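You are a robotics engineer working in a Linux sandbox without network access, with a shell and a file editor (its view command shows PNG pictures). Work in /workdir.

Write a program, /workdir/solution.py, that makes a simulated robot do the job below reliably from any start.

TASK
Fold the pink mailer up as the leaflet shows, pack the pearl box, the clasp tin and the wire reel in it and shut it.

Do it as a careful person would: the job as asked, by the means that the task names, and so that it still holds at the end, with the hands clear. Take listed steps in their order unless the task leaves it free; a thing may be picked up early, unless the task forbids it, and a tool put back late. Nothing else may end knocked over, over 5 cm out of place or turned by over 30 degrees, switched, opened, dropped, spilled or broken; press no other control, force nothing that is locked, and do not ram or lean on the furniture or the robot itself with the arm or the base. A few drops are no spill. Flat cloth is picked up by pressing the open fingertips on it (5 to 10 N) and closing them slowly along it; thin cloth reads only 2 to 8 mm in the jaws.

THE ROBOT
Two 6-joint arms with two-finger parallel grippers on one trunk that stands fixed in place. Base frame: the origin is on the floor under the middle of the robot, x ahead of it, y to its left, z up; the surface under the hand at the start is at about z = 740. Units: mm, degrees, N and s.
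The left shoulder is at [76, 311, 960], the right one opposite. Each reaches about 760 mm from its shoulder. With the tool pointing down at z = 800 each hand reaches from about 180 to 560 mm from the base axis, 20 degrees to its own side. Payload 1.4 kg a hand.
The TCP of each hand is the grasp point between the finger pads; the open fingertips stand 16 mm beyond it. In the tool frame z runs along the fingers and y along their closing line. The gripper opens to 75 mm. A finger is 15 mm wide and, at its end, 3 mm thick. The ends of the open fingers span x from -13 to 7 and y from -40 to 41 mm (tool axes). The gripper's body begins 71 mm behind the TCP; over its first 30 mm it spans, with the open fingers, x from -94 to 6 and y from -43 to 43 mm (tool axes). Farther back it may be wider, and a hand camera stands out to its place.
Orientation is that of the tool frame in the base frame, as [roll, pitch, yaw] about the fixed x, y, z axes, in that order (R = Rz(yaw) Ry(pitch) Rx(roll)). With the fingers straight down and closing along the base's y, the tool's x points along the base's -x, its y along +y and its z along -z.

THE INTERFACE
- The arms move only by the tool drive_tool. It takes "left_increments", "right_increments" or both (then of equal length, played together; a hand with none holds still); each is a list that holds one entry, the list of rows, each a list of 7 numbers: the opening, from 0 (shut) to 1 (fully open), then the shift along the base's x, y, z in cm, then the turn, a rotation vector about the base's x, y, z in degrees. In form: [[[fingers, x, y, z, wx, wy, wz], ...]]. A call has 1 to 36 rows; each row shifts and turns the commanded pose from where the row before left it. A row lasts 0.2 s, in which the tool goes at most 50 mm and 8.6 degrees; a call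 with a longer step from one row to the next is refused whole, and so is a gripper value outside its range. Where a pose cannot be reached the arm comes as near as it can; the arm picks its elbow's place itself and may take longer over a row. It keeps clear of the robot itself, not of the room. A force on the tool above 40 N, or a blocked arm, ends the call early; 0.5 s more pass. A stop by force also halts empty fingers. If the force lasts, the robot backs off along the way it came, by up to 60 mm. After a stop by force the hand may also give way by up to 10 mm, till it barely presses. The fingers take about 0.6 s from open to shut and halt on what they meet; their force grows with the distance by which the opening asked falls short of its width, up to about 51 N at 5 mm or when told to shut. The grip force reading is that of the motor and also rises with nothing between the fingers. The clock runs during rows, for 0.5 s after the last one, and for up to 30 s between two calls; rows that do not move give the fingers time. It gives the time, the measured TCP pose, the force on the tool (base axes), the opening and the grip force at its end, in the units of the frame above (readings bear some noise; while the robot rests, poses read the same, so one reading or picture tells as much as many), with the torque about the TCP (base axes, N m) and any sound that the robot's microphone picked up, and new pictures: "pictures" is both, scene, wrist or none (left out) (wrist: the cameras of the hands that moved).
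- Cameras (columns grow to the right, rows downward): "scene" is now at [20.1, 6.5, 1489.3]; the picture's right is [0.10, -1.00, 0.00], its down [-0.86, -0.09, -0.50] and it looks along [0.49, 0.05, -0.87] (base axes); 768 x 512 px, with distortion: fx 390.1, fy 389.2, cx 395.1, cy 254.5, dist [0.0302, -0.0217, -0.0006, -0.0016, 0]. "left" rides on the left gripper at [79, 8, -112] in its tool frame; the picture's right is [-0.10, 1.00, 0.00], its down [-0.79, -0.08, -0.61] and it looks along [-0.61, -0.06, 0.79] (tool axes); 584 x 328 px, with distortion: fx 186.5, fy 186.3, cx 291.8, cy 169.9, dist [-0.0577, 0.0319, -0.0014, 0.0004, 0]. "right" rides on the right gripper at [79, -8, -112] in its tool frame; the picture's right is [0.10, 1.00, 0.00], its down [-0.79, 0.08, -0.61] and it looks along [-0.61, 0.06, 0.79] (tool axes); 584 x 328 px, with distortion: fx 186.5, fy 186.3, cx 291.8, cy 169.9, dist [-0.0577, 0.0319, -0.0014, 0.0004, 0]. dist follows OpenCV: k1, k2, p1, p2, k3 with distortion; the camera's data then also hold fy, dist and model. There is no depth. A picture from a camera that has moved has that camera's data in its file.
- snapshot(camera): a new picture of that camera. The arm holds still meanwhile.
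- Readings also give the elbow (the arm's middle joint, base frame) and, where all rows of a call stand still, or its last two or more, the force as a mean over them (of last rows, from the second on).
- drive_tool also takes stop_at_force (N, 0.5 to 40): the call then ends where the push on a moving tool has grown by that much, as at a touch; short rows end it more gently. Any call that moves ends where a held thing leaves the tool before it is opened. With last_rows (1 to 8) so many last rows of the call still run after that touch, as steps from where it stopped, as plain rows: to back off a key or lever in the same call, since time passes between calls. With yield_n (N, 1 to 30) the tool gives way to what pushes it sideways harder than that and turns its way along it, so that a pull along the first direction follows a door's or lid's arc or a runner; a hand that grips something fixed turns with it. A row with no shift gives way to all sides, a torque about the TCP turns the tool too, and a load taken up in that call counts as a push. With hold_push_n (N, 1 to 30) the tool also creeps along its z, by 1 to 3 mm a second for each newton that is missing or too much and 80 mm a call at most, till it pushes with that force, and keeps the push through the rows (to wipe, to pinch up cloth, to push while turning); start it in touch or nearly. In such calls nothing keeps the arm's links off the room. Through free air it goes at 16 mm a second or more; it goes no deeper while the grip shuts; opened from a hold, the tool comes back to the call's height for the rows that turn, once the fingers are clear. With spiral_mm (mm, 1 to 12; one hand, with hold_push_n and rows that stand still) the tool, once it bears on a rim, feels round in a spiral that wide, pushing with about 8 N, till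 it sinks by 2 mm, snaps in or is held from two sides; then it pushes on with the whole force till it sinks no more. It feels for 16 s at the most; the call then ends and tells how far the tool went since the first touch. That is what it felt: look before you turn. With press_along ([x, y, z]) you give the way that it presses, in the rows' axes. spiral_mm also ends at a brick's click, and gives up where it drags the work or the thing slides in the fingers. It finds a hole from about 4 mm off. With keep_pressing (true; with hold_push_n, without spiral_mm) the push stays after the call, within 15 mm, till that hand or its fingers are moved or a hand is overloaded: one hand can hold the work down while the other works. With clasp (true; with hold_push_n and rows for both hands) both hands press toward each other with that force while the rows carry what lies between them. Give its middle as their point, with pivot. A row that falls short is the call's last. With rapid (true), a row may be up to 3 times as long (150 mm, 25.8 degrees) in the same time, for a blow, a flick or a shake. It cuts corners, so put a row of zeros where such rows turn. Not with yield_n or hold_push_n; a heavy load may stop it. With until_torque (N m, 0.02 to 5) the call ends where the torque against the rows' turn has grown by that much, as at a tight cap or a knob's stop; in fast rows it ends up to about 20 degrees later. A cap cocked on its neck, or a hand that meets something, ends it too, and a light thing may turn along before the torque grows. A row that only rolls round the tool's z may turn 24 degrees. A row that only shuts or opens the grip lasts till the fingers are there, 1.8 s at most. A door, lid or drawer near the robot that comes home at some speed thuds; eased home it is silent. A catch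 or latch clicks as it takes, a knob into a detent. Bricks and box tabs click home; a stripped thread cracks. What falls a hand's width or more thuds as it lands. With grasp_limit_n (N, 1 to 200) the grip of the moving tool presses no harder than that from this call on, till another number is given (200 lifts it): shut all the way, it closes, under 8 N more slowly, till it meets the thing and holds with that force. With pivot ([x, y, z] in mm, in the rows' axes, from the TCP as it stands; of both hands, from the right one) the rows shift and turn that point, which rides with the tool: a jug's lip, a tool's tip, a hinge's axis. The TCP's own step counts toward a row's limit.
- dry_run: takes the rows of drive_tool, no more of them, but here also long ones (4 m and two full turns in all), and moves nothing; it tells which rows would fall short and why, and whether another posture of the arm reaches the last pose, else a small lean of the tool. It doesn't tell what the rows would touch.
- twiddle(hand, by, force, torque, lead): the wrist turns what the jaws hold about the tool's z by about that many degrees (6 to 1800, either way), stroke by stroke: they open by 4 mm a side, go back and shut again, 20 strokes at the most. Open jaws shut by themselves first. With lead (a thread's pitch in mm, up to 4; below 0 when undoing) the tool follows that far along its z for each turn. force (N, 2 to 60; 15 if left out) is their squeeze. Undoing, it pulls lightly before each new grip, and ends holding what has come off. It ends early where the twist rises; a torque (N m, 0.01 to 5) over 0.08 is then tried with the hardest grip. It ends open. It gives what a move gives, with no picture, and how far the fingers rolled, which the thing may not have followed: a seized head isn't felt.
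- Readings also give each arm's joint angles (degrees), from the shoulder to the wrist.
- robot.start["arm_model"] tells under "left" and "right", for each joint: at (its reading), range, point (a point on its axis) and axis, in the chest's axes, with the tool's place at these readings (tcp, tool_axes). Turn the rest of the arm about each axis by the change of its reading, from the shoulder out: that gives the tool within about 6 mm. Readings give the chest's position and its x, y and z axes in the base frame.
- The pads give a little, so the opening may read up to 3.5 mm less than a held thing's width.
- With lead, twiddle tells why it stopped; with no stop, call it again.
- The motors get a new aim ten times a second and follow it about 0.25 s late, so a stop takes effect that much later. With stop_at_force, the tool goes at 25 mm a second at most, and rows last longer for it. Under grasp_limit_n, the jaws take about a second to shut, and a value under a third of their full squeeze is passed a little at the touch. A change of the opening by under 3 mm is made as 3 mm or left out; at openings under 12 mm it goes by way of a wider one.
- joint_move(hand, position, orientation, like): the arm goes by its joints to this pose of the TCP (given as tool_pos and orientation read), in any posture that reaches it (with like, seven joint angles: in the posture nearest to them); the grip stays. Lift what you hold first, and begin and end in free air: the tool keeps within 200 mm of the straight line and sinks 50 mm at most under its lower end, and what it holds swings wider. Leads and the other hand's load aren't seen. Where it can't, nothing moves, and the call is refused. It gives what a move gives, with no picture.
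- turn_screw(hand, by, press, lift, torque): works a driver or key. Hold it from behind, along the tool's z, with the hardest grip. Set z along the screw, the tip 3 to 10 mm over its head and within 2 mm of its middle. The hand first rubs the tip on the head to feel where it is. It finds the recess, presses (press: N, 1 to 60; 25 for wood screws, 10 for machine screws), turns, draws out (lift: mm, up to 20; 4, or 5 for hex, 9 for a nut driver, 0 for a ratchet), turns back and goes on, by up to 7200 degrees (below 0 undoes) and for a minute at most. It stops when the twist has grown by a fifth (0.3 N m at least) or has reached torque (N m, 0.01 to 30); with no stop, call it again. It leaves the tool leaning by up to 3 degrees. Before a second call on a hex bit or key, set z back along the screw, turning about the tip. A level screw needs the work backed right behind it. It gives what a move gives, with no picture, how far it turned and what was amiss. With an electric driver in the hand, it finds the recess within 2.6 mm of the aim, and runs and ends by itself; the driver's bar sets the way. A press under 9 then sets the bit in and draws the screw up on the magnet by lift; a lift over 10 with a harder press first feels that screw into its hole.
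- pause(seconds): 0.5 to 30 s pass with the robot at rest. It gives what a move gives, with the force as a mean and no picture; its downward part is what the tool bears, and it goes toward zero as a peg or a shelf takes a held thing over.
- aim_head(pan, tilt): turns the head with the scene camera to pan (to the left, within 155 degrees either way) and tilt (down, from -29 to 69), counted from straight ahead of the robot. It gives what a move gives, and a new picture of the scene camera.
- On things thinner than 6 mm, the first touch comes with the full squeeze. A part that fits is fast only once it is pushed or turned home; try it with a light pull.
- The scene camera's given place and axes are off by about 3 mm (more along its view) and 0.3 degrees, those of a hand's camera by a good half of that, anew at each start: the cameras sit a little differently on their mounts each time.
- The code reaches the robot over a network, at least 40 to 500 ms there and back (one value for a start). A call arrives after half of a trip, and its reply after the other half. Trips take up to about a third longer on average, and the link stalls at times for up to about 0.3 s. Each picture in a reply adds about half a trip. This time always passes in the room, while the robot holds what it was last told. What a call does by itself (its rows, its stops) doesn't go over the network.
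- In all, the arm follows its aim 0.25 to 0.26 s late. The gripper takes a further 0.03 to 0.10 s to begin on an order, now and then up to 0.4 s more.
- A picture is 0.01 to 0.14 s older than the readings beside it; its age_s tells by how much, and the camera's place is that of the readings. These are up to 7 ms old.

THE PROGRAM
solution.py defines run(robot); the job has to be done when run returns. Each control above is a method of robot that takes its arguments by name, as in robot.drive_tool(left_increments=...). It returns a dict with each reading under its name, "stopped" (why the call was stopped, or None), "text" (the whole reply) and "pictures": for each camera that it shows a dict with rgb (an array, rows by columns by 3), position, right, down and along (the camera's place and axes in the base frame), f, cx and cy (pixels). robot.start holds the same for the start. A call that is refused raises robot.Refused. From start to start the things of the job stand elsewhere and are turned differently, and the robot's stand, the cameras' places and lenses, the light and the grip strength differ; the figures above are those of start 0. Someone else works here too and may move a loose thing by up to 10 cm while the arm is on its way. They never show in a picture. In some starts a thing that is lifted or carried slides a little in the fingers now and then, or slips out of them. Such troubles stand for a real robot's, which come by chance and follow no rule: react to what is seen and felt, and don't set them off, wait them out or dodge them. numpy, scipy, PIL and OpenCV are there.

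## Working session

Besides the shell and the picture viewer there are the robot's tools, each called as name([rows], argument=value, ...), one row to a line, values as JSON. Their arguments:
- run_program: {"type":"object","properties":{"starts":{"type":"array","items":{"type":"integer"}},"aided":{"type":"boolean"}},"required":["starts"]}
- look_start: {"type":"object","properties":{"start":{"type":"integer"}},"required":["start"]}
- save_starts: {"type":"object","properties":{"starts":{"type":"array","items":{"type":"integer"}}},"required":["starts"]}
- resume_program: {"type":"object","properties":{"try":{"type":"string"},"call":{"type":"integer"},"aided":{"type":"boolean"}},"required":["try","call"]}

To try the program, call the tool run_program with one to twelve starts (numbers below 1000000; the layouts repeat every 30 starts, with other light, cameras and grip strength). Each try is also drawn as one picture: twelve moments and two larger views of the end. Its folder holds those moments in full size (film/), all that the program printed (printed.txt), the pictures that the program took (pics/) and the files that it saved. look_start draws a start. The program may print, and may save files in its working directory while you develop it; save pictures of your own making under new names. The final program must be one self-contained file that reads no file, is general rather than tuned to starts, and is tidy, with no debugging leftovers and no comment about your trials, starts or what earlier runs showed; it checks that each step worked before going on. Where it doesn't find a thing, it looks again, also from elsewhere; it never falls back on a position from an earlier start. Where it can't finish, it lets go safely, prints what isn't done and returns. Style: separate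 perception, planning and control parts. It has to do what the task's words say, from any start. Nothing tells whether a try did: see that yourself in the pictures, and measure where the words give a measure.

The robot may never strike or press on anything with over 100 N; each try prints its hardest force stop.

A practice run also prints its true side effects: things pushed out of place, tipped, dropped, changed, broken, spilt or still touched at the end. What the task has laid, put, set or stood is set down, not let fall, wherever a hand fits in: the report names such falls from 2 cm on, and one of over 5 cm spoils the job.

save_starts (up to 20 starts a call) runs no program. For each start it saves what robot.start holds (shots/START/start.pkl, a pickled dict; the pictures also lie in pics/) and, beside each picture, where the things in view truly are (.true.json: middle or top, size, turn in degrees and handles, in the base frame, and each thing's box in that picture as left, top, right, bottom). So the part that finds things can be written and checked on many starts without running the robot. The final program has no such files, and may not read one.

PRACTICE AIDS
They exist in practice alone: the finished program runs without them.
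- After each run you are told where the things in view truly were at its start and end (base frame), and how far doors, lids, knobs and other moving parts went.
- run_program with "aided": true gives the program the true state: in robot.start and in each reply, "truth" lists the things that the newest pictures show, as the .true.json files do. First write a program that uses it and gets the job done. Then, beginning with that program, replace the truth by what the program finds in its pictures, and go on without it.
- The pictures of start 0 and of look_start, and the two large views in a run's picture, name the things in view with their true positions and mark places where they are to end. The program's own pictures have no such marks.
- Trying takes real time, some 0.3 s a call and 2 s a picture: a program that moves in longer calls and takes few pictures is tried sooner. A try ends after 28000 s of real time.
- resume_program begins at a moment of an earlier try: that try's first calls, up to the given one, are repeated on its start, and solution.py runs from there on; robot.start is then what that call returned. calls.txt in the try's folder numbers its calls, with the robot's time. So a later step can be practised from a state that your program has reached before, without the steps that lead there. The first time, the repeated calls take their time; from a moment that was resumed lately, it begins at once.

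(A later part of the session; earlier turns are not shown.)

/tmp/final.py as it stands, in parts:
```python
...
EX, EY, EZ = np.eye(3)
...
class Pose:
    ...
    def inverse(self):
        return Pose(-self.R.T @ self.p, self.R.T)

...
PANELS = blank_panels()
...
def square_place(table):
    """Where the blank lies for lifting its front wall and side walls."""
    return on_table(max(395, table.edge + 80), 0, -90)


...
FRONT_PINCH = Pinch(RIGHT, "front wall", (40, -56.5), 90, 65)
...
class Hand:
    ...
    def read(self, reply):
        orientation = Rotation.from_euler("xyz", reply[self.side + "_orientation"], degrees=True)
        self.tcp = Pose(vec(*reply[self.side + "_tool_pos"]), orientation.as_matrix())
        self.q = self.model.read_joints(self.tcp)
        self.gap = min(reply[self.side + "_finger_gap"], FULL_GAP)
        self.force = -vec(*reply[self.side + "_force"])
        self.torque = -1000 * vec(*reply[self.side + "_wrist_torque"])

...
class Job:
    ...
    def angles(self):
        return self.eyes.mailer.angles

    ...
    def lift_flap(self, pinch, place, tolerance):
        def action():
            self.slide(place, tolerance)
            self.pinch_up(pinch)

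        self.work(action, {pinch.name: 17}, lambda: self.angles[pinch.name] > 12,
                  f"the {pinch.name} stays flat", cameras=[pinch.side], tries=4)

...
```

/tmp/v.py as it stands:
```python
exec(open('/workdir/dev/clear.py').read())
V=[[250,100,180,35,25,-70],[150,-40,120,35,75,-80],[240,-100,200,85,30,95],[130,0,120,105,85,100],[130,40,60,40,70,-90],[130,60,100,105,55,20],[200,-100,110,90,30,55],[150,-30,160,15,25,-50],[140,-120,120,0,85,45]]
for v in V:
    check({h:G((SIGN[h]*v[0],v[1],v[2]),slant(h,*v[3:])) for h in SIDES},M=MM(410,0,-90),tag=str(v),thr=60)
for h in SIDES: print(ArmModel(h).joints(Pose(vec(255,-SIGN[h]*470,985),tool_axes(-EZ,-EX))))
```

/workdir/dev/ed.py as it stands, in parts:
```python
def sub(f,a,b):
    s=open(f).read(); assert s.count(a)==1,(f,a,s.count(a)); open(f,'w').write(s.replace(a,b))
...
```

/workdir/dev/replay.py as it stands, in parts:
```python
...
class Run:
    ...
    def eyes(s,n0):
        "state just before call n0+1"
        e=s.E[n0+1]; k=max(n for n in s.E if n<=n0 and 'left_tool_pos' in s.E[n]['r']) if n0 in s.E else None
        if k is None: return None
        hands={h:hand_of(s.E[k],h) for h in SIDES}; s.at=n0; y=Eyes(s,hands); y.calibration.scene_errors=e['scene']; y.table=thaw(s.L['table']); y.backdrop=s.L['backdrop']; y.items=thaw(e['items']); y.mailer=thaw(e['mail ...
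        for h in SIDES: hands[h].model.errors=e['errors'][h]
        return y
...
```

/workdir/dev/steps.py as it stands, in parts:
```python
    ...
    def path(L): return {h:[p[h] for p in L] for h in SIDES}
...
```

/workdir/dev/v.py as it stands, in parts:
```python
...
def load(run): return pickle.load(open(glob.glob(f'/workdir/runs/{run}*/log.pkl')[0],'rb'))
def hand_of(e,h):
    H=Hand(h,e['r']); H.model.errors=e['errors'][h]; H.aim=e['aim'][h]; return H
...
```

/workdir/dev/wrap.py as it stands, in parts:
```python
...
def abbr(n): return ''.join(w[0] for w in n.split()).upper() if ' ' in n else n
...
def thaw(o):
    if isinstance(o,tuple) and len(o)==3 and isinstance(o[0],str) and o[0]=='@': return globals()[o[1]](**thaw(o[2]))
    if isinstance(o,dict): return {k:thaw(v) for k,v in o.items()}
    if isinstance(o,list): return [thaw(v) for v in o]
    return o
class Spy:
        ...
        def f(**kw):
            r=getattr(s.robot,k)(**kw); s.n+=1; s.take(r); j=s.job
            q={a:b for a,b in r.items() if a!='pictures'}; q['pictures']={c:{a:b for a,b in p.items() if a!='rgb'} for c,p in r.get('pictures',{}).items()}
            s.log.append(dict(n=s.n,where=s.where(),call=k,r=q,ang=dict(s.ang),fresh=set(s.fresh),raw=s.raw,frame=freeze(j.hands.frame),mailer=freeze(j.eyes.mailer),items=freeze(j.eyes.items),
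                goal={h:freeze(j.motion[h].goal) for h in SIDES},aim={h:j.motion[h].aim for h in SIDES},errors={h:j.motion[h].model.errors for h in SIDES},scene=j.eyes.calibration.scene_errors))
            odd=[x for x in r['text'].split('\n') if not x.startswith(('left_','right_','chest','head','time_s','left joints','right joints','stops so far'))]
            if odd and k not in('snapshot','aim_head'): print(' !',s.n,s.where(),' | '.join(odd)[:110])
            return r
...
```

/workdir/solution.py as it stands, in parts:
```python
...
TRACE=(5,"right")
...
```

```bash
cd /workdir && cat dev/build.sh dev/ed.py dev/pinches.py dev/v.py; ls dev; python3 dev/pinches.py 100 095
```

```text
# usage: build.sh [final | dev [RUN_START STEP]]
cd /workdir
cat src/a_geom.py src/b_arm.py src/c_mailer.py src/d_perception.py src/d2_calibration.py src/d3_eyes.py src/e_planning.py src/f_control.py src/g_job.py > /tmp/final.py
if [ "$1" = final ]; then cp /tmp/final.py solution.py; else
python3 - "$@" <<'P'
import sys,pickle,glob,os
a=sys.argv[1:]; st=None
if len(a)>2:
    L=pickle.load(open(glob.glob(f'/workdir/runs/{a[1]}/log.pkl')[0],'rb')); n,st=L['states'][int(a[2])]; print('resume try',a[1],'call',n)
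open('/workdir/solution.py','w').write(open('/tmp/final.py').read()+f"\nSTATE={st!r}\nUNTIL={os.environ.get('UNTIL','99')}\nTRACE={os.environ.get('TRACE','()')}\n"+open('/workdir/dev/wrap.py').read())
P
fi
python3 -m py_compile solution.py; wc -l /tmp/final.py
def sub(f,a,b):
    s=open(f).read(); assert s.count(a)==1,(f,a,s.count(a)); open(f,'w').write(s.replace(a,b))
def cut(f,a,b,new=''):
    s=open(f).read(); i=s.index(a); j=s.index(b,i); open(f,'w').write(s[:i]+new+s[j:])
A,B,M,D,K,Y,P,C,J=['/workdir/src/'+f for f in ('a_geom.py','b_arm.py','c_mailer.py','d_perception.py','d2_calibration.py','d3_eyes.py','e_planning.py','f_control.py','g_job.py')]
W='/workdir/dev/wrap.py'
import sys; sys.path.insert(0,'/workdir/dev')
from v import *
for pat in sys.argv[1:]:
  for d in sorted(glob.glob(f'/workdir/runs/{pat}*')):
    L=pickle.load(open(d+'/log.pkl','rb')); log=L['log']
    for lk in L['looks']:
        if lk['where']!='lift_flap': continue
        name=list(lk['expected'])[0]; es=[e for e in log if e['n']<=lk['n0'] and e['where']=='pinch_up' and 'left_tool_pos' in e['r']][-4:]
        h=lk['cameras'][0]; P=PANELS[name]; o=f"{d[-11:]} {es[0]['n']} {abbr(name)}"
        F=thaw(es[0]['frame'])
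        for e in es[:3]:
            H=hand_of(e,h); t=F.inverse()@H.tip; y=t.R[:,1]*np.sign(t.R[:,1]@P.outward); f=F.R.T@H.force
            i,u=t.p-y*H.gap/2,t.p+y*H.gap/2
            o+=f" | g{H.gap:.0f} in{(i-P.crease)@P.outward:.0f},{i[2]:.1f} out{(u-P.crease)@P.outward-P.length:.0f},{u[2]:.1f} F{f@P.outward:.0f},{f[2]:.0f} m{e['r'][h+'_gripper_force']:.0f}"
        a=thaw(lk['after']); b=thaw(lk['before']); print(o,f"=> {a.angles[name]:.0f} mv{(b.frame.R.T@(a.frame.p-b.frame.p))@P.outward:.0f}")
import sys,glob,pickle,json
src=open('/tmp/final.py').read(); exec(src); w=open('/workdir/dev/wrap.py').read(); exec(w[:w.index('class Spy')])
def load(run): return pickle.load(open(glob.glob(f'/workdir/runs/{run}*/log.pkl')[0],'rb'))
def hand_of(e,h):
    H=Hand(h,e['r']); H.model.errors=e['errors'][h]; H.aim=e['aim'][h]; return H
def show(run,a,b,sides='lr',keys=None):
    prev=None
    for e in load(run)['log']:
        if not a<=e['n']<=b: continue
        F=thaw(e['frame']); o=f"{e['n']} {e['where'][:9]}"
        if 'left_tool_pos' in e['r']:
            for h in SIDES:
                if h[0] not in sides: continue
                H=hand_of(e,h); t=F.inverse()@H.tip; g=thaw(e['goal'][h]).seen_from(F.inverse())
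                o+=f" {h[0]}{t.p} e{t.p-g.pose.p} F{F.R.T@H.force} g{H.gap:.0f}"
        if 'scene' in e['r']['pictures'] and e['raw']:
            o+=f" => {[int(v) for v in e['raw']['centre'][:2]]} {e['raw']['yaw']:.0f} t{e['raw']['tilt']} "+' '.join(f'{abbr(k)}{v:.0f}'+'?'*(k not in e['fresh']) for k,v in sorted(e['ang'].items()) if (abbr(k) in keys if keys else abs(v)>2))
        if e['call']=='snapshot' and 'scene' not in e['r']['pictures']: continue
        import re; o=re.sub(r'\s+',' ',o).replace('[ ','[').replace('.','').replace('-0','0')
        if e['call']=='snapshot' and prev: prev+=o[o.find(' =>'):] if '=>' in o else ''
        else:
            if prev: print(prev)
            prev=o
    print(prev)
if __name__=='__main__':
    a=sys.argv; show(a[1],int(a[2]),int(a[3]),a[4] if len(a)>4 else 'lr',a[5].split(',') if len(a)>5 else None)
build.sh
c1.py
c2.py
c3.py
c4.py
c5.py
c6.py
c7.py
cal.pkl
calib.txt
cam.py
clear.py
e1.py
e10.py
e11.py
e12.py
e13.py
e14.py
e15.py
e16.py
e17.py
e18.py
e19.py
e2.py
e20.py
e21.py
e22.py
e23.py
e24.py
e25.py
e26.py
e27.py
e28.py
e29.py
e3.py
e30.py
e31.py
e32.py
e33.py
e34.py
e35.py
e36.py
e37.py
e38.py
e39.py
e4.py
e5.py
e6.py
e7.py
e8.py
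e9.py
ed.py
fake.py
flat.py
h.py
kin.py
lags.py
last.sh
lay.py
lib0.py
lib1.py
mk.sh
model.py
mont.py
off.py
p0.py
pinches.py
pr.sh
replay.py
steps.py
t.py
t1.py
t2.py
t3.py
t4.py
t5.py
v.py
wrap.py
/100_start0 76 FW | g75 in-6,63.0 out6,58.2 F2,-1 m0 | g52 in13,17.2 out-10,50.3 F-3,-2 m0 | g64 in-13,68.0 out-12,64.4 F1,0 m0 => 13 mv-3
/100_start0 90 LIW | g0 in290,241.7 out228,241.7 F0,-0 m28 | g75 in-7,62.6 out6,57.3 F-1,-1 m0 | g57 in-0,6.3 out-19,44.2 F-3,-18 m7 => 20 mv1
/100_start0 101 RIW | g0 in315,247.7 out253,247.7 F0,0 m0 | g75 in-6,64.6 out7,59.8 F-1,-1 m0 | g57 in-0,8.1 out-20,46.0 F-3,-18 m10 => 22 mv-0
/100_start0 112 RLW | g68 in76,74.2 out93,74.6 F2,0 m0 | g67 in177,63.6 out180,59.4 F-1,-1 m0 | g50 in177,9.9 out157,42.7 F-2,-18 m6 => 22 mv-1
/100_start3 73 FW | g75 in-5,61.1 out6,55.6 F3,1 m0 | g0 in-4,5.3 out-67,5.3 F-1,-11 m0 | g12 in21,77.9 out-30,77.8 F3,1 m0 => 1 mv1
/100_start3 88 FW | g12 in21,77.9 out-30,77.8 F3,1 m0 | g75 in-4,62.1 out8,57.1 F0,0 m0 | g59 in-1,6.1 out-19,44.7 F-4,-18 m10 => 20 mv-3
/100_start3 112 LIW | g0 in302,245.4 out241,245.4 F-0,0 m27 | g75 in-6,62.8 out7,57.9 F-2,-2 m0 | g59 in-1,5.8 out-18,44.6 F-5,-19 m6 => 20 mv3
/100_start3 123 RIW | g0 in308,247.4 out246,247.4 F0,0 m36 | g75 in-4,62.3 out9,57.7 F-1,-1 m0 | g59 in-4,6.1 out-22,44.8 F-5,-17 m6 => 20 mv-2
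/100_start3 134 RLW | g71 in74,74.5 out92,74.6 F1,1 m0 | g67 in185,59.3 out184,54.5 F1,-1 m0 | g50 in187,7.3 out165,39.2 F-2,-17 m8 => 22 mv-0
/100_start8 78 FW | g75 in-7,63.0 out5,57.8 F-0,-1 m0 | g0 in-1,5.0 out-64,5.0 F-1,-12 m0 | g12 in25,72.5 out-26,72.7 F1,1 m0 => -0 mv7
/100_start8 94 FW | g12 in25,72.5 out-26,72.7 F1,1 m0 | g75 in0,64.4 out12,58.7 F2,1 m0 | g0 in4,4.8 out-59,4.8 F1,-10 m9 => 12 mv1
/100_start8 113 LIW | g0 in294,244.9 out233,244.9 F1,0 m14 | g75 in-7,63.4 out6,58.4 F-0,0 m0 | g0 in-7,5.5 out-69,5.5 F-3,-9 m37 => 12 mv2
/100_start8 132 LIW | g12 in22,74.3 out-28,74.3 F2,0 m0 | g75 in-5,62.9 out8,57.7 F0,1 m0 | g56 in-3,6.3 out-22,42.7 F-5,-16 m10 => 28 mv-4
/100_start8 150 RIW | g0 in308,247.5 out246,247.5 F-1,-1 m0 | g75 in-6,60.1 out7,55.8 F-1,0 m0 | g0 in-7,5.2 out-69,5.2 F-0,-11 m0 => 10 mv3
/100_start8 168 RIW | g12 in23,75.5 out-26,75.6 F2,0 m0 | g75 in-4,62.4 out9,57.7 F1,0 m0 | g57 in-3,5.7 out-20,42.5 F-5,-16 m6 => 25 mv-4
/100_start8 195 RLW | g69 in76,75.8 out93,76.0 F1,1 m0 | g67 in175,64.7 out177,59.7 F0,-1 m0 | g49 in179,7.4 out157,39.7 F-2,-20 m9 => 20 mv-0
/095_start0 76 FW | g75 in-5,60.4 out6,55.7 F1,1 m0 | g59 in-1,7.9 out-19,45.7 F-6,-19 m9 | g71 in-6,73.0 out2,73.1 F2,1 m0 => 22 mv-1
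/095_start0 88 LIW | g0 in291,241.4 out230,241.4 F-0,0 m28 | g75 in-6,64.3 out7,59.4 F-1,-2 m0 | g61 in-8,6.1 out-23,45.7 F-4,-17 m7 => 20 mv-3
/095_start0 108 RIW | g0 in304,245.0 out243,245.0 F-1,-0 m33 | g75 in-7,60.4 out6,55.6 F-1,-0 m0 | g56 in-0,8.5 out-21,46.1 F-4,-19 m10 => 23 mv0
/095_start0 115 RLW | g67 in77,69.7 out92,70.3 F1,1 m0 | g67 in172,60.3 out175,56.0 F1,0 m0 | g49 in176,9.8 out155,41.8 F-2,-17 m8 => 23 mv1
/095_start3 67 FW | g75 in-7,62.9 out4,57.9 F-0,0 m0 | g0 in-3,4.9 out-66,4.9 F-2,-9 m4 | g12 in25,73.2 out-26,73.4 F2,0 m0 => 15 mv10
/095_start3 80 LIW | g0 in288,245.4 out227,245.4 F0,0 m31 | g0 in288,245.4 out227,245.4 F-0,1 m30 | g0 in288,245.4 out227,245.4 F1,-0 m31 => 0 mv-0
/095_start3 84 LIW | g0 in283,245.4 out222,245.4 F1,-0 m31 | g75 in-7,62.3 out7,57.0 F-0,0 m0 | g0 in20,188.0 out-41,188.0 F0,1 m6 => 0 mv-1
/095_start3 118 LIW | g0 in20,189.1 out-41,189.1 F1,-0 m20 | g75 in-6,61.7 out7,56.6 F-0,0 m0 | g60 in-2,5.9 out-19,45.7 F-5,-19 m6 => 21 mv2
/095_start3 128 RIW | g0 in321,244.5 out259,244.5 F0,1 m0 | g74 in-5,61.3 out8,56.2 F1,0 m0 | g63 in-11,5.7 out-24,46.8 F-5,-15 m5 => 19 mv-5
/095_start3 148 RLW | g75 in71,75.7 out94,75.5 F1,-1 m0 | g67 in170,59.9 out175,55.3 F-1,-0 m0 | g49 in174,7.8 out154,39.6 F-2,-17 m10 => 21 mv0
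/095_start8 72 FW | g75 in-7,63.4 out4,57.6 F2,-0 m0 | g0 in0,4.1 out-63,4.1 F-1,-10 m38 | g12 in25,73.3 out-26,73.5 F2,1 m0 => 14 mv15
/095_start8 84 LIW | g75 in-5,63.9 out7,59.0 F-1,-1 m0 | g75 in-7,60.7 out6,55.3 F0,-0 m0 | g57 in-4,6.5 out-22,43.4 F-4,-14 m5 => 19 mv-3
/095_start8 94 RIW | g0 in303,246.6 out241,246.6 F-0,0 m0 | g0 in303,246.6 out241,246.6 F-1,-0 m0 | g0 in303,246.7 out242,246.7 F2,-0 m0 => -0 mv-0
/095_start8 109 RIW | g0 in30,189.4 out-31,189.4 F0,0 m0 | g75 in-7,62.2 out6,57.0 F-0,-0 m0 | g61 in-11,6.2 out-27,45.7 F-5,-16 m7 => 19 mv-7
/095_start8 130 RLW | g72 in74,75.3 out94,75.2 F1,-0 m0 | g68 in177,61.7 out177,57.1 F-0,-1 m0 | g49 in179,7.7 out156,40.0 F-1,-18 m12 => 20 mv-1
```

```bash
cd /workdir && cat dev/wrap.py; cat > /tmp/p1.py <<'E'
import sys; sys.path.insert(0,'/workdir/dev')
from v import *
run,a,b,name=sys.argv[1],int(sys.argv[2]),int(sys.argv[3]),sys.argv[4]
P=PANELS[name]; h='left' if name.startswith('left') else 'right'
for e in load(run)['log']:
    if a<=e['n']<=b and 'left_tool_pos' in e['r']:
        F=thaw(e['frame']); H=hand_of(e,h); t=F.inverse()@H.tip; y=t.R[:,1]*np.sign(t.R[:,1]@P.outward); f=F.R.T@H.force
        i,u=t.p-y*H.gap/2,t.p+y*H.gap/2
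        print(e['n'],e['where'],f"g{H.gap:.1f} in{(i-P.crease)@P.outward:.1f},{i[2]:.1f} out{(u-P.crease)@P.outward-P.length:.1f},{u[2]:.1f} along{(t.p-P.crease)@P.axis:.0f} F{f@P.outward:.0f},{f@P.axis:.0f},{f[2]:.0f} m{e['r'][h+'_gripper_force']:.0f}", e['r']['stopped'] or '')
E
python3 /tmp/p1.py 100_start3 73 112 'front wall'; echo; python3 /tmp/p1.py 100_start8 76 108 'front wall'
```

```text
import pickle, base64, time, zlib, traceback, sys
np.set_printoptions(precision=0, suppress=True, linewidth=200)
def abbr(n): return ''.join(w[0] for w in n.split()).upper() if ' ' in n else n
def things(r):
    t=r.get('truth',[]); return t['things'] if isinstance(t,dict) else t
def freeze(o):
    if isinstance(o,(Pose,Goal,Mailer,Item,Table,Hold)): return ('@',type(o).__name__,freeze(vars(o)))
    if isinstance(o,dict): return {k:freeze(v) for k,v in o.items()}
    if isinstance(o,list): return [freeze(v) for v in o]
    return o
def thaw(o):
    if isinstance(o,tuple) and len(o)==3 and isinstance(o[0],str) and o[0]=='@': return globals()[o[1]](**thaw(o[2]))
    if isinstance(o,dict): return {k:thaw(v) for k,v in o.items()}
    if isinstance(o,list): return [thaw(v) for v in o]
    return o
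class Spy:
    def __init__(s,robot): s.robot=robot; s.start=robot.start; s.Refused=robot.Refused; s.n=0; s.log=[]; s.ang={}; s.items={}; s.fresh=set(); s.M=None; s.raw=None; s.job=None; s.t=0; s.take(robot.start)
    def take(s,r):
        seen={}; s.t=r.get('time_s',s.t)
        for x in things(r):
            if x['name']=='pink mailer': s.M=on_table(*x['centre'][:2],x['yaw']); s.raw=x
            elif 'now' in x: n=x['name'][12:]; n='tuck' if 'tuck' in n else n; s.ang[n]=x['now']; seen[n]=x
            elif 'pink' not in x['name']: s.items[x['name']]=x
        if not seen or s.M is None: return
        s.fresh=set(seen); ax=lambda n: s.M.R.T@vec(*seen[n]['axis'])
        def tilt(n,e):
            u=ax(n)*(-1 if 'right' in n else 1)*e; return np.degrees(np.arctan2(u[2],u[1]*e))
        def put(n,v):
            if n not in s.fresh and len(v): s.ang[n]=float(np.mean(v)); s.fresh.add(n)
        for end,e in END_SIGN.items(): put(end+' wall',[tilt(n,e) for n in seen if n.endswith(end+' ear')])
        if 'back wall' in s.fresh: put('lid',[wrap(tilt(n,1)-s.ang['back wall']) for n in seen if 'wing' in n])
    def where(s):
        f=sys._getframe(); o=[]
        while f:
            if isinstance(f.f_locals.get('self'),Job) and f.f_code.co_name not in('work','look','<lambda>'): o.append(f.f_code.co_name)
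            f=f.f_back
        return o[0] if o else ''
    def __getattr__(s,k):
        def f(**kw):
            r=getattr(s.robot,k)(**kw); s.n+=1; s.take(r); j=s.job
            q={a:b for a,b in r.items() if a!='pictures'}; q['pictures']={c:{a:b for a,b in p.items() if a!='rgb'} for c,p in r.get('pictures',{}).items()}
            s.log.append(dict(n=s.n,where=s.where(),call=k,r=q,ang=dict(s.ang),fresh=set(s.fresh),raw=s.raw,frame=freeze(j.hands.frame),mailer=freeze(j.eyes.mailer),items=freeze(j.eyes.items),
                goal={h:freeze(j.motion[h].goal) for h in SIDES},aim={h:j.motion[h].aim for h in SIDES},errors={h:j.motion[h].model.errors for h in SIDES},scene=j.eyes.calibration.scene_errors))
            odd=[x for x in r['text'].split('\n') if not x.startswith(('left_','right_','chest','head','time_s','left joints','right joints','stops so far'))]
            if odd and k not in('snapshot','aim_head'): print(' !',s.n,s.where(),' | '.join(odd)[:110])
            return r
        return f
def state_of(job,spy,step):
    e=job.eyes; d=dict(step=step,n=spy.n,ang=spy.ang,table=e.table,mailer=e.mailer,items=e.items,backdrop=e.backdrop,scene=e.calibration.scene_errors,packers=job.packers)
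    for h in SIDES: a=job.motion[h]; d[h]=[a.model.errors,a.aim,a.trim,a.goal]
    return base64.b64encode(zlib.compress(pickle.dumps(freeze(d)))).decode()
def restore(job,spy,state):
    d=thaw(pickle.loads(zlib.decompress(base64.b64decode(state)))); e=job.eyes; spy.n=d['n']; spy.ang={**d['ang'],**spy.ang}
    e.table,e.mailer,e.items,e.backdrop,e.calibration.scene_errors,job.packers=[d[k] for k in('table','mailer','items','backdrop','scene','packers')]; job.hands.frame=e.mailer.frame
    for h in SIDES: a=job.motion[h]; a.model.errors,a.aim,a.trim,a.goal=d[h]
    return d['step']
def run(robot):
    spy=Spy(robot); job=Job(spy); spy.job=job; first=restore(job,spy,STATE) if STATE else 0; states={}; V=open('verbose.txt','w'); looks=[]
    look=job.eyes.look; t0=time.process_time(); now=[first]
    def loud(expected=None,cameras=()):
        n0=spy.n; before=freeze(job.mailer); look(expected,cameras); m=job.mailer; f=m.frame
        looks.append(dict(n0=n0,n=spy.n,expected=expected,cameras=cameras,before=before,after=freeze(m),where=spy.where()))
        o=f'{spy.n} {spy.where()} {f.p[:2]} {yaw_of(f):.0f}'
        if spy.M: o+=f' d{f.p[:2]-spy.M.p[:2]} {wrap(yaw_of(f)-yaw_of(spy.M)):.0f} t{spy.raw["tilt"]}'
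        print(o,*[f'{abbr(k)} {m.angles[k]:.0f}/{spy.ang.get(k,0):.0f}'+'?'*(k not in spy.fresh) for k in expected or ()],file=V)
    job.eyes.look=loud
    init=Setback.__init__
    def noisy(self,*a): init(self,*a); print(' setback',spy.n,spy.where(),str(a[0])[:60]); print(' setback',spy.n,spy.where(),a,file=V)
    Setback.__init__=noisy
    play=job.motion._play
    def traced(*a,**k):
        play(*a,**k)
        if now[0] in TRACE: r=job.motion.reply; [spy.snapshot(camera=c) for c in ['scene']+[c for c in SIDES if c in TRACE]]; job.motion.reply=r
    job.motion._play=traced
    move=job.motion.move
    def split(paths,rest=0,**k):
        n=max(len(p) for p in paths.values())
        if now[0] not in TRACE or n<2: return move(paths,rest=rest,**k)
        for i in range(n): move({h:[p[min(i,len(p)-1)]] for h,p in paths.items()},rest=rest*(i==n-1),**k)
    job.motion.move=split
    work=job.work
    def counted(action,expected,done,trouble,*a,**k):
        def d():
            ok=done()
            if not ok or a and not a[0](): print(' redo',spy.n,trouble[4:],*[f'{abbr(k)} {job.angles[k]:.0f}/{spy.ang.get(k,0):.0f}' for k in expected])
            return ok
        if TRACE: k['tries']=1
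        work(action,expected,d,trouble,*a,**k)
    job.work=counted
    try:
        for i,(name,step) in enumerate(job.steps()):
            if i<first: continue
            now[0]=i; states[i]=(spy.n,state_of(job,spy,i)); print('--',i,name,spy.n,spy.t,file=V)
            if i>UNTIL: break
            step()
        print('DONE',end=' ')
    except (Failure,Setback,robot.Refused) as e: print('FAILED step',now[0],spy.n,repr(e)[:150])
    except Exception: print(traceback.format_exc()[-900:])
    finally:
        pickle.dump(dict(log=spy.log,states=states,looks=looks,table=freeze(job.eyes.table),backdrop=job.eyes.backdrop),open('log.pkl','wb')); V.close()
        print(f'calls {spy.n} t {spy.t:.0f} cpu {time.process_time()-t0:.0f}')
73 pinch_up g74.7 in-5.1,61.1 out6.4,55.6 along-39 F3,-2,1 m0 
75 seat_pinch g74.7 in-6.4,11.7 out5.1,6.1 along-39 F0,-1,-1 m0 
76 seat_pinch g74.7 in-5.7,11.8 out5.8,6.7 along-41 F-0,1,0 m0 
77 seat_pinch g74.7 in-6.1,12.2 out5.5,7.1 along-41 F-1,-0,0 m0 
78 seat_pinch g74.7 in-3.9,5.4 out7.7,1.2 along-42 F1,2,-8 m0 
79 seat_pinch g74.2 in-2.8,4.7 out8.4,1.9 along-40 F5,3,-18 m0 
80 seat_pinch g61.3 in2.1,3.8 out0.4,2.1 along-41 F-2,2,-18 m6 
81 seat_pinch g74.8 in0.3,3.7 out12.1,2.5 along-42 F0,-1,-2 m0 
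82 seat_pinch g75.0 in-9.8,11.6 out2.1,6.8 along-41 F0,-0,2 m0 
83 seat_pinch g75.0 in-10.6,12.9 out1.2,7.4 along-40 F0,1,-0 m0 
84 seat_pinch g74.8 in-9.7,6.7 out1.9,1.1 along-40 F-2,3,-5 m0 
85 seat_pinch g74.5 in-9.2,5.6 out2.2,1.9 along-39 F3,5,-17 m0 
86 seat_pinch g67.6 in-5.4,4.1 out-0.8,1.6 along-40 F-1,2,-14 m7 
87 pinch_up g0.0 in-3.5,5.3 out-66.5,5.3 along-39 F-1,1,-11 m0 
88 pinch_up g12.0 in21.2,77.9 out-29.8,77.8 along-39 F3,-2,1 m0 
91 pinch_up g75.0 in-6.0,62.1 out5.8,57.1 along-39 F0,1,0 m0 
93 seat_pinch g75.0 in-6.2,14.4 out5.6,9.2 along-40 F0,-0,-1 m0 
94 seat_pinch g75.0 in-5.0,9.9 out6.9,5.0 along-41 F-0,1,-0 m0 
95 seat_pinch g75.0 in-5.7,11.2 out6.1,6.0 along-42 F-0,2,1 m0 
96 seat_pinch g75.0 in-7.6,12.5 out4.3,7.3 along-40 F1,-1,2 m0 
97 seat_pinch g75.0 in-6.0,6.5 out5.9,1.5 along-39 F0,2,-6 m0 
98 seat_pinch g74.5 in-4.8,5.4 out6.6,2.1 along-37 F4,3,-19 m0 
99 seat_pinch g63.6 in0.1,4.2 out0.6,1.9 along-38 F-2,4,-16 m8 
100 seat_pinch g74.5 in-4.1,4.1 out7.3,1.3 along-38 F1,-0,0 m0 
101 seat_pinch g74.5 in-10.8,14.0 out0.6,8.6 along-41 F1,-1,1 m0 
102 seat_pinch g74.5 in-11.0,14.3 out0.3,8.7 along-40 F0,0,0 m0 
103 seat_pinch g74.5 in-11.8,14.9 out-0.5,9.6 along-39 F0,0,-1 m0 
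104 seat_pinch g74.5 in-10.4,12.7 out1.0,7.6 along-39 F-0,1,-0 m0 
105 seat_pinch g74.5 in-9.1,6.2 out2.3,1.5 along-39 F0,3,-8 m0 
106 seat_pinch g74.2 in-8.3,5.2 out2.8,1.6 along-38 F4,3,-21 m0 
107 seat_pinch g65.5 in-3.4,3.8 out-0.9,1.6 along-38 F-1,4,-20 m10 
108 pinch_up g58.9 in-2.8,6.1 out-21.2,44.7 along-41 F-4,3,-18 m10 
109 pinch_up g71.0 in-4.8,72.3 out3.2,72.9 along-41 F2,-1,1 m0 
112 pinch_up g0.0 in78.3,246.9 out15.3,246.9 along-471 F-1,-2,2 m36 

78 pinch_up g74.8 in-7.0,63.0 out4.6,57.8 along-40 F-0,-0,-1 m0 
80 seat_pinch g74.8 in-5.7,11.9 out5.9,6.4 along-41 F-0,-0,-1 m0 
81 seat_pinch g74.8 in-7.0,12.1 out4.6,6.9 along-40 F-1,1,-0 m0 
82 seat_pinch g74.8 in-5.2,6.2 out6.5,1.7 along-41 F1,3,-8 m0 
83 seat_pinch g74.4 in-3.5,5.0 out7.9,1.8 along-39 F4,2,-19 m0 
84 seat_pinch g64.7 in0.9,4.2 out2.6,1.9 along-40 F-2,3,-16 m8 
85 seat_pinch g74.6 in-1.7,4.6 out9.8,1.9 along-41 F0,1,-2 m0 
86 seat_pinch g74.6 in-8.5,14.2 out2.9,8.8 along-40 F-0,0,1 m0 
87 seat_pinch g74.6 in-11.1,14.3 out0.3,8.7 along-40 F-1,-0,-0 m0 
88 seat_pinch g74.6 in-13.5,13.3 out-2.1,7.7 along-39 F-2,1,-1 m0 
89 seat_pinch g74.6 in-11.2,11.7 out0.2,6.1 along-40 F0,1,-1 m0 
90 seat_pinch g74.6 in-8.3,6.5 out3.1,1.8 along-40 F-1,2,-7 m0 
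91 seat_pinch g74.1 in-5.9,4.5 out5.1,1.4 along-38 F4,3,-20 m0 
92 seat_pinch g69.5 in-4.6,4.3 out1.8,1.7 along-39 F-2,3,-16 m5 
93 pinch_up g0.0 in-1.2,5.0 out-64.2,5.0 along-39 F-1,2,-12 m0 
94 pinch_up g12.1 in24.9,72.5 out-26.0,72.7 along-41 F1,1,1 m0 
97 pinch_up g75.0 in-7.0,64.4 out4.8,58.7 along-39 F2,-1,1 m0 
99 seat_pinch g75.0 in-6.9,12.7 out4.9,6.9 along-40 F2,0,-1 m0 
100 seat_pinch g75.0 in-4.7,6.5 out7.1,1.5 along-41 F-1,2,-8 m0 
101 seat_pinch g74.6 in-1.8,5.6 out9.7,2.1 along-39 F4,5,-20 m0 
102 seat_pinch g61.8 in5.9,4.1 out4.6,1.6 along-39 F-1,3,-20 m8 
103 seat_pinch g74.8 in0.7,4.5 out12.5,1.9 along-41 F-2,1,-3 m0 
104 seat_pinch g74.8 in-10.1,11.4 out1.5,5.9 along-40 F-2,2,-0 m0 
105 seat_pinch g74.8 in-11.5,12.7 out0.1,7.3 along-40 F-0,0,1 m0 
106 seat_pinch g74.8 in-8.9,6.5 out2.7,1.5 along-39 F-2,3,-5 m0 
107 seat_pinch g74.4 in-7.4,4.7 out4.0,2.0 along-37 F4,2,-18 m0 
108 seat_pinch g70.0 in-6.5,4.1 out0.4,1.8 along-39 F-1,0,-15 m8 
```

```bash
cd /workdir && cat > dev/pinches.py <<'E'
import sys; sys.path.insert(0,'/workdir/dev')
from v import *
rows=[]
for pat in sys.argv[1:]:
  for d in sorted(glob.glob(f'/workdir/runs/{pat}*')):
    try: L=pickle.load(open(d+'/log.pkl','rb')); log=L['log']; L['looks']
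    except Exception: continue
    for lk in L['looks']:
        if lk['where']!='lift_flap': continue
        name=list(lk['expected'])[0]; es=[e for e in log if e['n']<=lk['n0'] and e['where'] in('pinch_up','seat_pinch') and 'left_tool_pos' in e['r']]
        es=[e for e in es if all(x['where']!='lift_flap' for x in log if e['n']<x['n']<=lk['n0'])]
        if len(es)<4 or es[-1]['where']!='pinch_up': continue
        h=lk['cameras'][0]; P=PANELS[name]; o=f"{abbr(name)} {d[-11:].strip('/')} {es[-3]['n']} n{len(es)}"
        F=thaw(es[-3]['frame'])
        for e in es[-3:-1]:
            H=hand_of(e,h); t=F.inverse()@H.tip; y=t.R[:,1]*np.sign(t.R[:,1]@P.outward); f=F.R.T@H.force
            i,u=t.p-y*H.gap/2,t.p+y*H.gap/2
            o+=f" | b{H.gap+1.5-P.length:.1f} z{i[2]:.1f},{u[2]:.1f} F{f@P.outward:.0f},{f[2]:.0f} m{e['r'][h+'_gripper_force']:.0f}"
        a=thaw(lk['after']); b=thaw(lk['before']); rows.append(o+f" => {a.angles[name]:.0f} mv{(b.frame.R.T@(a.frame.p-b.frame.p))@P.outward:.0f}")
print('\n'.join(sorted(rows)))
E
python3 dev/pinches.py 08 09 10
```

```text
FW 086_start0 82 n9 | b6.1 z4.6,-0.3 F-4,-17 m10 | b-61.5 z6.5,6.5 F-2,-11 m39 => 11 mv11
FW 086_start0 94 n9 | b4.7 z4.7,0.4 F-4,-17 m10 | b-4.1 z8.0,45.7 F-5,-18 m6 => 29 mv-2
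FW 086_start15 79 n7 | b7.1 z4.5,0.8 F-6,-21 m6 | b3.6 z6.6,48.6 F-1,-19 m4 => 24 mv-1
FW 086_start8 106 n8 | b6.3 z3.7,1.2 F-4,-21 m12 | b-2.8 z5.8,44.3 F-4,-17 m7 => 21 mv-2
FW 086_start8 74 n9 | b4.3 z3.7,1.1 F-1,-20 m7 | b-61.5 z4.1,4.1 F-2,-11 m22 => 0 mv13
FW 086_start8 86 n9 | b3.0 z4.4,1.7 F-1,-15 m7 | b-61.5 z4.0,4.0 F-1,-8 m31 => 3 mv13
FW 087_start0 79 n6 | b6.5 z5.0,-1.0 F-4,-18 m11 | b-2.5 z8.0,45.5 F-5,-20 m10 => 22 mv-0
FW 087_start15 80 n6 | b3.6 z4.6,-0.4 F-3,-19 m6 | b1.3 z6.7,46.5 F-5,-19 m4 => 23 mv-1
FW 087_start3 75 n8 | b5.0 z3.5,1.4 F-1,-13 m8 | b-61.5 z4.8,4.8 F2,-10 m0 => 15 mv7
FW 095_start0 83 n9 | b6.5 z4.6,-0.5 F-4,-17 m11 | b-2.5 z7.9,45.7 F-6,-19 m9 => 22 mv-1
FW 095_start3 79 n14 | b6.3 z3.7,1.4 F-2,-17 m7 | b-61.5 z4.9,4.9 F-2,-9 m4 => 15 mv10
FW 095_start8 78 n8 | b6.3 z4.2,1.7 F-4,-18 m7 | b-61.5 z4.1,4.1 F-1,-10 m38 => 14 mv15
FW 100_start0 84 n10 | b5.3 z5.1,-0.4 F-4,-16 m7 | b-9.5 z17.2,50.3 F-3,-2 m0 => 13 mv-3
FW 100_start3 107 n18 | b4.0 z3.8,1.6 F-1,-20 m10 | b-2.6 z6.1,44.7 F-4,-18 m10 => 20 mv-3
FW 100_start3 86 n15 | b6.1 z4.1,1.6 F-1,-14 m7 | b-61.5 z5.3,5.3 F-1,-11 m0 => 1 mv1
FW 100_start8 108 n13 | b8.5 z4.1,1.8 F-1,-15 m8 | b-61.5 z4.8,4.8 F1,-10 m9 => 12 mv1
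FW 100_start8 92 n16 | b8.0 z4.3,1.7 F-2,-16 m5 | b-61.5 z5.0,5.0 F-1,-12 m0 => -0 mv7
LIW 086_start0 107 n10 | b9.1 z5.0,2.5 F-2,-20 m6 | b-3.1 z6.4,43.2 F-4,-16 m10 => 18 mv-2
LIW 086_start15 92 n10 | b6.2 z6.1,3.8 F-2,-18 m9 | b-0.8 z8.1,46.4 F-4,-19 m6 => 19 mv-0
LIW 086_start8 119 n10 | b6.8 z4.5,2.2 F-2,-18 m5 | b-2.9 z6.6,43.4 F-4,-16 m5 => 20 mv-2
LIW 087_start0 96 n14 | b5.9 z5.3,2.8 F-2,-18 m6 | b-0.7 z6.4,44.9 F-4,-17 m5 => 19 mv-1
LIW 087_start15 92 n9 | b6.6 z5.7,3.8 F-3,-18 m9 | b-0.4 z8.4,47.8 F-5,-17 m7 => 19 mv-1
LIW 087_start3 95 n17 | b10.5 z4.4,2.5 F-2,-18 m7 | b0.9 z6.5,47.0 F-4,-17 m8 => 19 mv-3
LIW 095_start0 103 n17 | b7.9 z5.5,3.3 F-2,-16 m6 | b1.1 z6.1,45.7 F-4,-17 m7 => 20 mv-3
LIW 095_start3 123 n7 | b3.7 z3.6,1.8 F-2,-20 m12 | b-0.6 z5.9,45.7 F-5,-19 m6 => 21 mv2
LIW 095_start8 92 n11 | b3.9 z4.5,2.3 F-2,-15 m5 | b-2.9 z6.5,43.4 F-4,-14 m5 => 19 mv-3
LIW 100_start0 96 n9 | b3.5 z5.0,2.7 F-1,-18 m8 | b-3.1 z6.3,44.2 F-3,-18 m7 => 20 mv1
LIW 100_start3 118 n8 | b3.8 z3.6,1.8 F-1,-19 m5 | b-1.2 z5.8,44.6 F-5,-19 m6 => 20 mv3
LIW 100_start8 130 n19 | b7.2 z4.6,2.5 F-2,-13 m5 | b-60.1 z5.5,5.5 F-3,-9 m37 => 12 mv2
LIW 100_start8 145 n12 | b4.1 z4.2,2.1 F-0,-17 m6 | b-4.2 z6.3,42.7 F-5,-16 m10 => 28 mv-4
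RIW 086_start0 117 n7 | b10.3 z4.9,2.8 F-1,-20 m5 | b-60.1 z5.3,5.3 F-0,-11 m15 => 11 mv13
RIW 086_start0 129 n9 | b7.1 z4.8,2.6 F-2,-19 m5 | b1.1 z6.2,45.8 F-5,-18 m9 => 23 mv3
RIW 086_start15 105 n10 | b6.2 z5.0,2.6 F-2,-17 m9 | b-0.8 z6.6,44.4 F-5,-18 m6 => 21 mv-3
RIW 086_start8 129 n7 | b3.5 z3.5,1.3 F-2,-20 m8 | b-5.1 z7.6,44.0 F-3,-19 m6 => 21 mv0
RIW 087_start0 116 n17 | b6.5 z4.9,2.9 F-3,-19 m10 | b-0.7 z7.2,46.5 F-4,-18 m4 => 21 mv-3
RIW 087_start15 118 n23 | b4.6 z5.2,2.8 F0,-15 m5 | b-2.0 z7.2,44.4 F-6,-15 m6 => 21 mv-7
RIW 087_start3 108 n10 | b5.7 z3.5,1.4 F-3,-19 m7 | b-0.9 z5.5,44.7 F-4,-18 m6 => 22 mv-0
RIW 095_start0 113 n7 | b3.5 z4.9,3.0 F-3,-20 m8 | b-4.5 z8.5,46.1 F-4,-19 m10 => 23 mv0
RIW 095_start3 146 n20 | b10.5 z3.6,1.3 F-1,-16 m8 | b3.2 z5.7,46.8 F-5,-15 m5 => 19 mv-5
RIW 095_start8 128 n21 | b9.9 z3.9,1.6 F-1,-16 m6 | b0.6 z6.2,45.7 F-5,-16 m7 => 19 mv-7
RIW 100_start0 110 n11 | b5.1 z5.4,3.3 F-2,-17 m5 | b-3.3 z8.1,46.0 F-3,-18 m10 => 22 mv-0
RIW 100_start3 132 n11 | b6.8 z3.9,1.9 F-3,-18 m5 | b-1.2 z6.1,44.8 F-5,-17 m6 => 20 mv-2
RIW 100_start8 166 n18 | b6.3 z3.5,1.5 F-4,-18 m12 | b-60.1 z5.2,5.2 F-0,-11 m0 => 10 mv3
RIW 100_start8 193 n24 | b3.0 z3.8,1.7 F-2,-14 m6 | b-2.9 z5.7,42.5 F-5,-16 m6 => 25 mv-4
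RLW 086_start0 154 n7 | b7.4 z7.4,5.0 F-4,-22 m6 | b-1.2 z9.8,42.5 F-4,-18 m9 => 23 mv1
RLW 086_start15 139 n9 | b11.6 z7.3,4.7 F-6,-25 m6 | b-50.8 z7.8,7.8 F1,-16 m42 => 1 mv5
RLW 086_start15 149 n7 | b13.9 z7.5,4.9 F-7,-23 m5 | b-50.8 z8.1,8.1 F-0,-15 m29 => 1 mv7
RLW 086_start15 168 n6 | b9.7 z7.1,4.8 F-7,-23 m8 | b-2.4 z10.2,42.4 F-1,-21 m6 => 21 mv-0
RLW 086_start8 163 n9 | b9.3 z5.3,2.9 F-3,-21 m11 | b-1.1 z7.5,39.8 F-3,-18 m7 => 20 mv0
RLW 087_start0 147 n9 | b8.0 z7.6,5.3 F-5,-19 m9 | b-0.8 z9.8,42.3 F-4,-18 m7 => 23 mv0
RLW 087_start15 149 n9 | b7.3 z7.2,5.0 F-4,-18 m10 | b-0.1 z9.2,42.0 F-4,-17 m5 => 22 mv-1
RLW 087_start3 130 n9 | b6.8 z5.4,3.1 F-2,-15 m8 | b-0.4 z7.2,39.7 F-5,-17 m5 => 21 mv-0
RLW 095_start0 141 n9 | b5.0 z7.5,5.2 F-3,-16 m6 | b-1.4 z9.8,41.8 F-5,-17 m8 => 23 mv1
RLW 095_start3 166 n9 | b6.1 z5.1,2.8 F-2,-17 m10 | b-1.8 z7.8,39.6 F-5,-17 m10 => 21 mv0
RLW 095_start8 154 n6 | b9.0 z4.8,2.7 F-3,-20 m6 | b-1.7 z7.7,40.0 F-5,-18 m12 => 20 mv-1
RLW 100_start0 139 n9 | b6.8 z7.8,5.6 F-3,-18 m10 | b-0.6 z9.9,42.7 F-4,-18 m6 => 22 mv-1
RLW 100_start3 165 n10 | b6.3 z6.1,3.7 F-3,-16 m10 | b-0.9 z7.3,39.2 F-5,-17 m8 => 22 mv-0
RLW 100_start8 226 n8 | b9.0 z5.2,2.9 F-3,-20 m8 | b-1.7 z7.4,39.7 F-4,-20 m9 => 20 mv-0
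```

```bash
cd /workdir && python3 - <<'E'
exec(open('dev/ed.py').read())
sub(W,"            step()\n","            if TRACE and i==3: job.lift_flap(FRONT_PINCH,square_place(job.eyes.table),18)\n            else: step()\n")
E
TRACE='(3,)' UNTIL=3 sh dev/build.sh dev 100_start8 3
```

```text
resume try 100_start8 call 77
2173 /tmp/final.py
```

resume_program(try="100_start8", call=77, aided=true)

```text
start 8: the program ran to its end; ended at 215 s after 35 calls; force stops 0; side effects: none; picture: runs/102_start8/film.png
truly, at the start (base frame, mm): pink mailer middle [394.0, -21.0, 741.0], turned -88.0 degrees; pearl box middle [666.0, 266.0, 748.0], turned 91.0 degrees; pink mailer inside top [398.0, -21.0, 743.0], turned -88.0 degrees; clasp tin middle [423.0, 296.0, 748.0], turned 148.0 degrees; wire reel middle [491.0, -398.0, 748.0], turned 29.0 degrees; pink mailer right wall top middle [400.0, -186.0, 741.0], turned to 0.0 degrees (shut 90.0, open 0.0); pink mailer right outer wall middle [399.0, -151.0, 741.0], turned to -0.0 degrees (shut 90.0, open 0.0); pink mailer right front ear middle [312.0, -144.0, 741.0], turned to -0.0 degrees (shut 90.0, open 0.0); pink mailer right inner wall middle [402.0, -220.0, 741.0], turned to 0.0 degrees (shut 90.0, open 0.0); pink mailer left front ear middle [303.0, 95.0, 741.0], turned to -0.0 degrees (shut 90.0, open 0.0); pink mailer left outer wall middle [389.0, 109.0, 741.0], turned to -0.0 degrees (shut 90.0, open 0.0); pink mailer left wall top middle [387.0, 144.0, 741.0], turned to 0.0 degrees (shut 90.0, open 0.0); pink mailer right back ear middle [485.0, -138.0, 741.0], turned to 0.0 degrees (shut 90.0, open 0.0); pink mailer left inner wall middle [386.0, 178.0, 741.0], turned to 0.0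 degrees (shut 90.0, open 0.0); pink mailer front wall middle [306.0, -25.0, 741.0], turned to 0.0 degrees (shut 90.0, open 0.0); pink mailer left back ear middle [476.0, 102.0, 741.0], turned to 0.0 degrees (shut 90.0, open 0.0)
truly, at the end (base frame, mm): pink mailer middle [397.0, -1.0, 742.0], turned -90.0 degrees; pearl box middle [603.0, 396.0, 748.0], turned 14.0 degrees; pink mailer inside top [401.0, -1.0, 743.0], turned -90.0 degrees; clasp tin middle [421.0, 436.0, 748.0], turned 169.0 degrees; wire reel middle [499.0, -439.0, 748.0], turned 25.0 degrees; pink mailer front wall middle [311.0, -1.0, 752.0], turned to 19.1 degrees (shut 90.0, open 0.0); pink mailer right front ear middle [312.0, -121.0, 751.0], turned to 0.0 degrees (shut 90.0, open 0.0); pink mailer right outer wall middle [397.0, -131.0, 742.0], turned to 0.1 degrees (shut 90.0, open 0.0); pink mailer right wall top middle [397.0, -166.0, 742.0], turned to -0.0 degrees (shut 90.0, open 0.0); pink mailer left front ear middle [313.0, 119.0, 751.0], turned to 0.0 degrees (shut 90.0, open 0.0); pink mailer right inner wall middle [397.0, -200.0, 742.0], turned to -0.0 degrees (shut 90.0, open 0.0); pink mailer back wall middle [485.0, -1.0, 742.0], turned to -0.0 degrees (shut 90.0, open 0.0); pink mailer right back ear middle [483.0, -121.0, 742.0], turned to 0.0 degrees (shut 90.0, open 0.0); pink mailer left outer wall middle [398.0, 129.0, 742.0], turned to 0.1 degrees (shut 90.0, open 0.0); pink mailer left wall top middle [398.0, 164.0, 742.0], turned to 0.0 degrees (shut 90.0, open 0.0); pink mailer left back ear middle [484.0, 118.0, 742.0], turned to 0.0 degrees (shut 90.0, open 0.0)
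truly, parts that move: pink mailer right wall top turns from 90 (shut) to 0 (open) degrees: 0 at the start, 0 to 0 on the way, -0 at the end; pink mailer right outer wall turns from 90 (shut) to 0 (open) degrees: -0 at the start, -0 to 0.1 on the way, 0.1 at the end; pink mailer right front ear turns from 90 (shut) to 0 (open) degrees: -0 at the start, -0 to -0 on the way, 0 at the end; pink mailer right inner wall turns from 90 (shut) to 0 (open) degrees: 0 at the start, 0 to 0 on the way, -0 at the end; pink mailer left front ear turns from 90 (shut) to 0 (open) degrees: -0 at the start, -0.1 to -0 on the way, 0 at the end; pink mailer left outer wall turns from 90 (shut) to 0 (open) degrees: -0 at the start, -0 to 0.1 on the way, 0.1 at the end; pink mailer left wall top turns from 90 (shut) to 0 (open) degrees: 0 at the start, 0 to 0 on the way, 0 at the end; pink mailer right back ear turns from 90 (shut) to 0 (open) degrees: 0 at the start, 0 to 0 on the way, 0 at the end
DONE calls 112 t 214 cpu 1
```

```bash
cd /workdir && cat > /tmp/p1.py <<'E'
import sys; sys.path.insert(0,'/workdir/dev')
from v import *
run,a,b,name=sys.argv[1],int(sys.argv[2]),int(sys.argv[3]),sys.argv[4]
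P=PANELS[name]; h='left' if name.startswith('left') else 'right'
for e in load(run)['log']:
    if a<=e['n']<=b and 'left_tool_pos' in e['r'] and e['where'] in('pinch_up','seat_pinch'):
        F=thaw(e['frame']); H=hand_of(e,h); t=F.inverse()@H.tip; y=t.R[:,1]*np.sign(t.R[:,1]@P.outward); f=F.R.T@H.force
        i,u=t.p-y*H.gap/2,t.p+y*H.gap/2
        print('\n',e['n'],f"g{H.gap:.1f} in{(i-P.crease)@P.outward:.1f},{i[2]:.1f} out{np.linalg.norm(np.cross(u-P.crease-1.5*EZ,P.axis))-P.length:.1f},{u[2]:.1f} a{np.degrees(np.arctan2(u[2]-1.5,(u-P.crease)@P.outward)):.0f} al{(t.p-P.crease)@P.axis:.0f} F{f@P.outward:.0f},{f@P.axis:.0f},{f[2]:.0f} m{e['r'][h+'_gripper_force']:.0f}", e['r']['stopped'] or '',end='')
    elif a<=e['n']<=b and e['raw'] and 'scene' in e['r']['pictures']: print('=>',e['ang'].get(name),e['raw']['centre'],e['raw']['tilt'],end='')
E
python3 /tmp/p1.py 102_start8 76 112 'front wall'
```

```text
 78 g74.8 in-7.8,62.6 out24.1,57.4 a40 al-39 F0,-1,-1 m0 => 0.0 [397.0, -2.0, 742.0] 0=> 0.0 [397.0, -2.0, 742.0] 0
 81 g74.8 in-6.1,11.9 out5.7,6.5 a4 al-40 F0,0,-1 m0 => 0.0 [397.0, -2.0, 742.0] 0
 83 g74.8 in-4.0,6.1 out7.7,1.6 a0 al-42 F-2,3,-7 m0 => 0.0 [397.0, -2.0, 742.0] 0
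 85 g74.4 in-2.4,4.7 out8.9,1.8 a0 al-39 F4,4,-21 m0 => 0.0 [397.0, -2.0, 741.0] 0
 87 g74.4 in-3.8,4.8 out7.6,2.1 a0 al-42 F-1,2,-15 m0 => 0.0 [397.0, -2.0, 741.0] 0
 89 g65.1 in0.4,4.0 out2.5,1.6 a0 al-40 F-1,2,-17 m6 => 0.0 [396.0, -2.0, 742.0] 0
 91 g64.9 in-1.4,3.9 out0.8,9.7 a7 al-43 F-4,3,-18 m5 => 7.6 [396.0, -2.0, 741.0] 0
 93 g62.5 in0.2,3.9 out0.3,17.9 a15 al-43 F-4,3,-17 m10 => 15.6 [396.0, -2.0, 741.0] 0
 95 g62.3 in1.1,4.0 out1.3,26.7 a23 al-43 F-6,4,-17 m9 => 24.2 [396.0, -2.0, 741.0] 0
 97 g61.6 in1.0,4.1 out0.8,35.6 a32 al-43 F-7,5,-20 m6 => 33.9 [396.0, -2.0, 741.0] 0
 99 g58.5 in1.2,5.4 out-1.0,43.6 a43 al-44 F-4,3,-19 m7 => 41.8 [397.0, -2.0, 741.0] 0
 101 g58.3 in2.5,6.4 out-0.0,34.6 a32 al-42 F3,-1,-5 m6 => 30.2 [397.0, -2.0, 741.0] 0
 103 g70.4 in5.0,6.8 out14.4,42.3 a32 al-40 F-0,1,-1 m0 => 19.1 [397.0, -1.0, 742.0] 0
 105 g70.4 in5.2,6.9 out14.7,42.4 a32 al-40 F1,0,-0 m0 => 19.1 [397.0, -1.0, 742.0] 0
 107 g70.4 in-13.2,31.4 out17.4,65.7 a53 al-52 F0,-1,0 m0 => 19.1 [397.0, -1.0, 742.0] 0
 109 g70.4 in-3.5,71.3 out34.0,71.7 a46 al-41 F3,-1,1 m0 => 19.1 [397.0, -1.0, 742.0] 0=> 19.1 [397.0, -1.0, 742.0] 0
```

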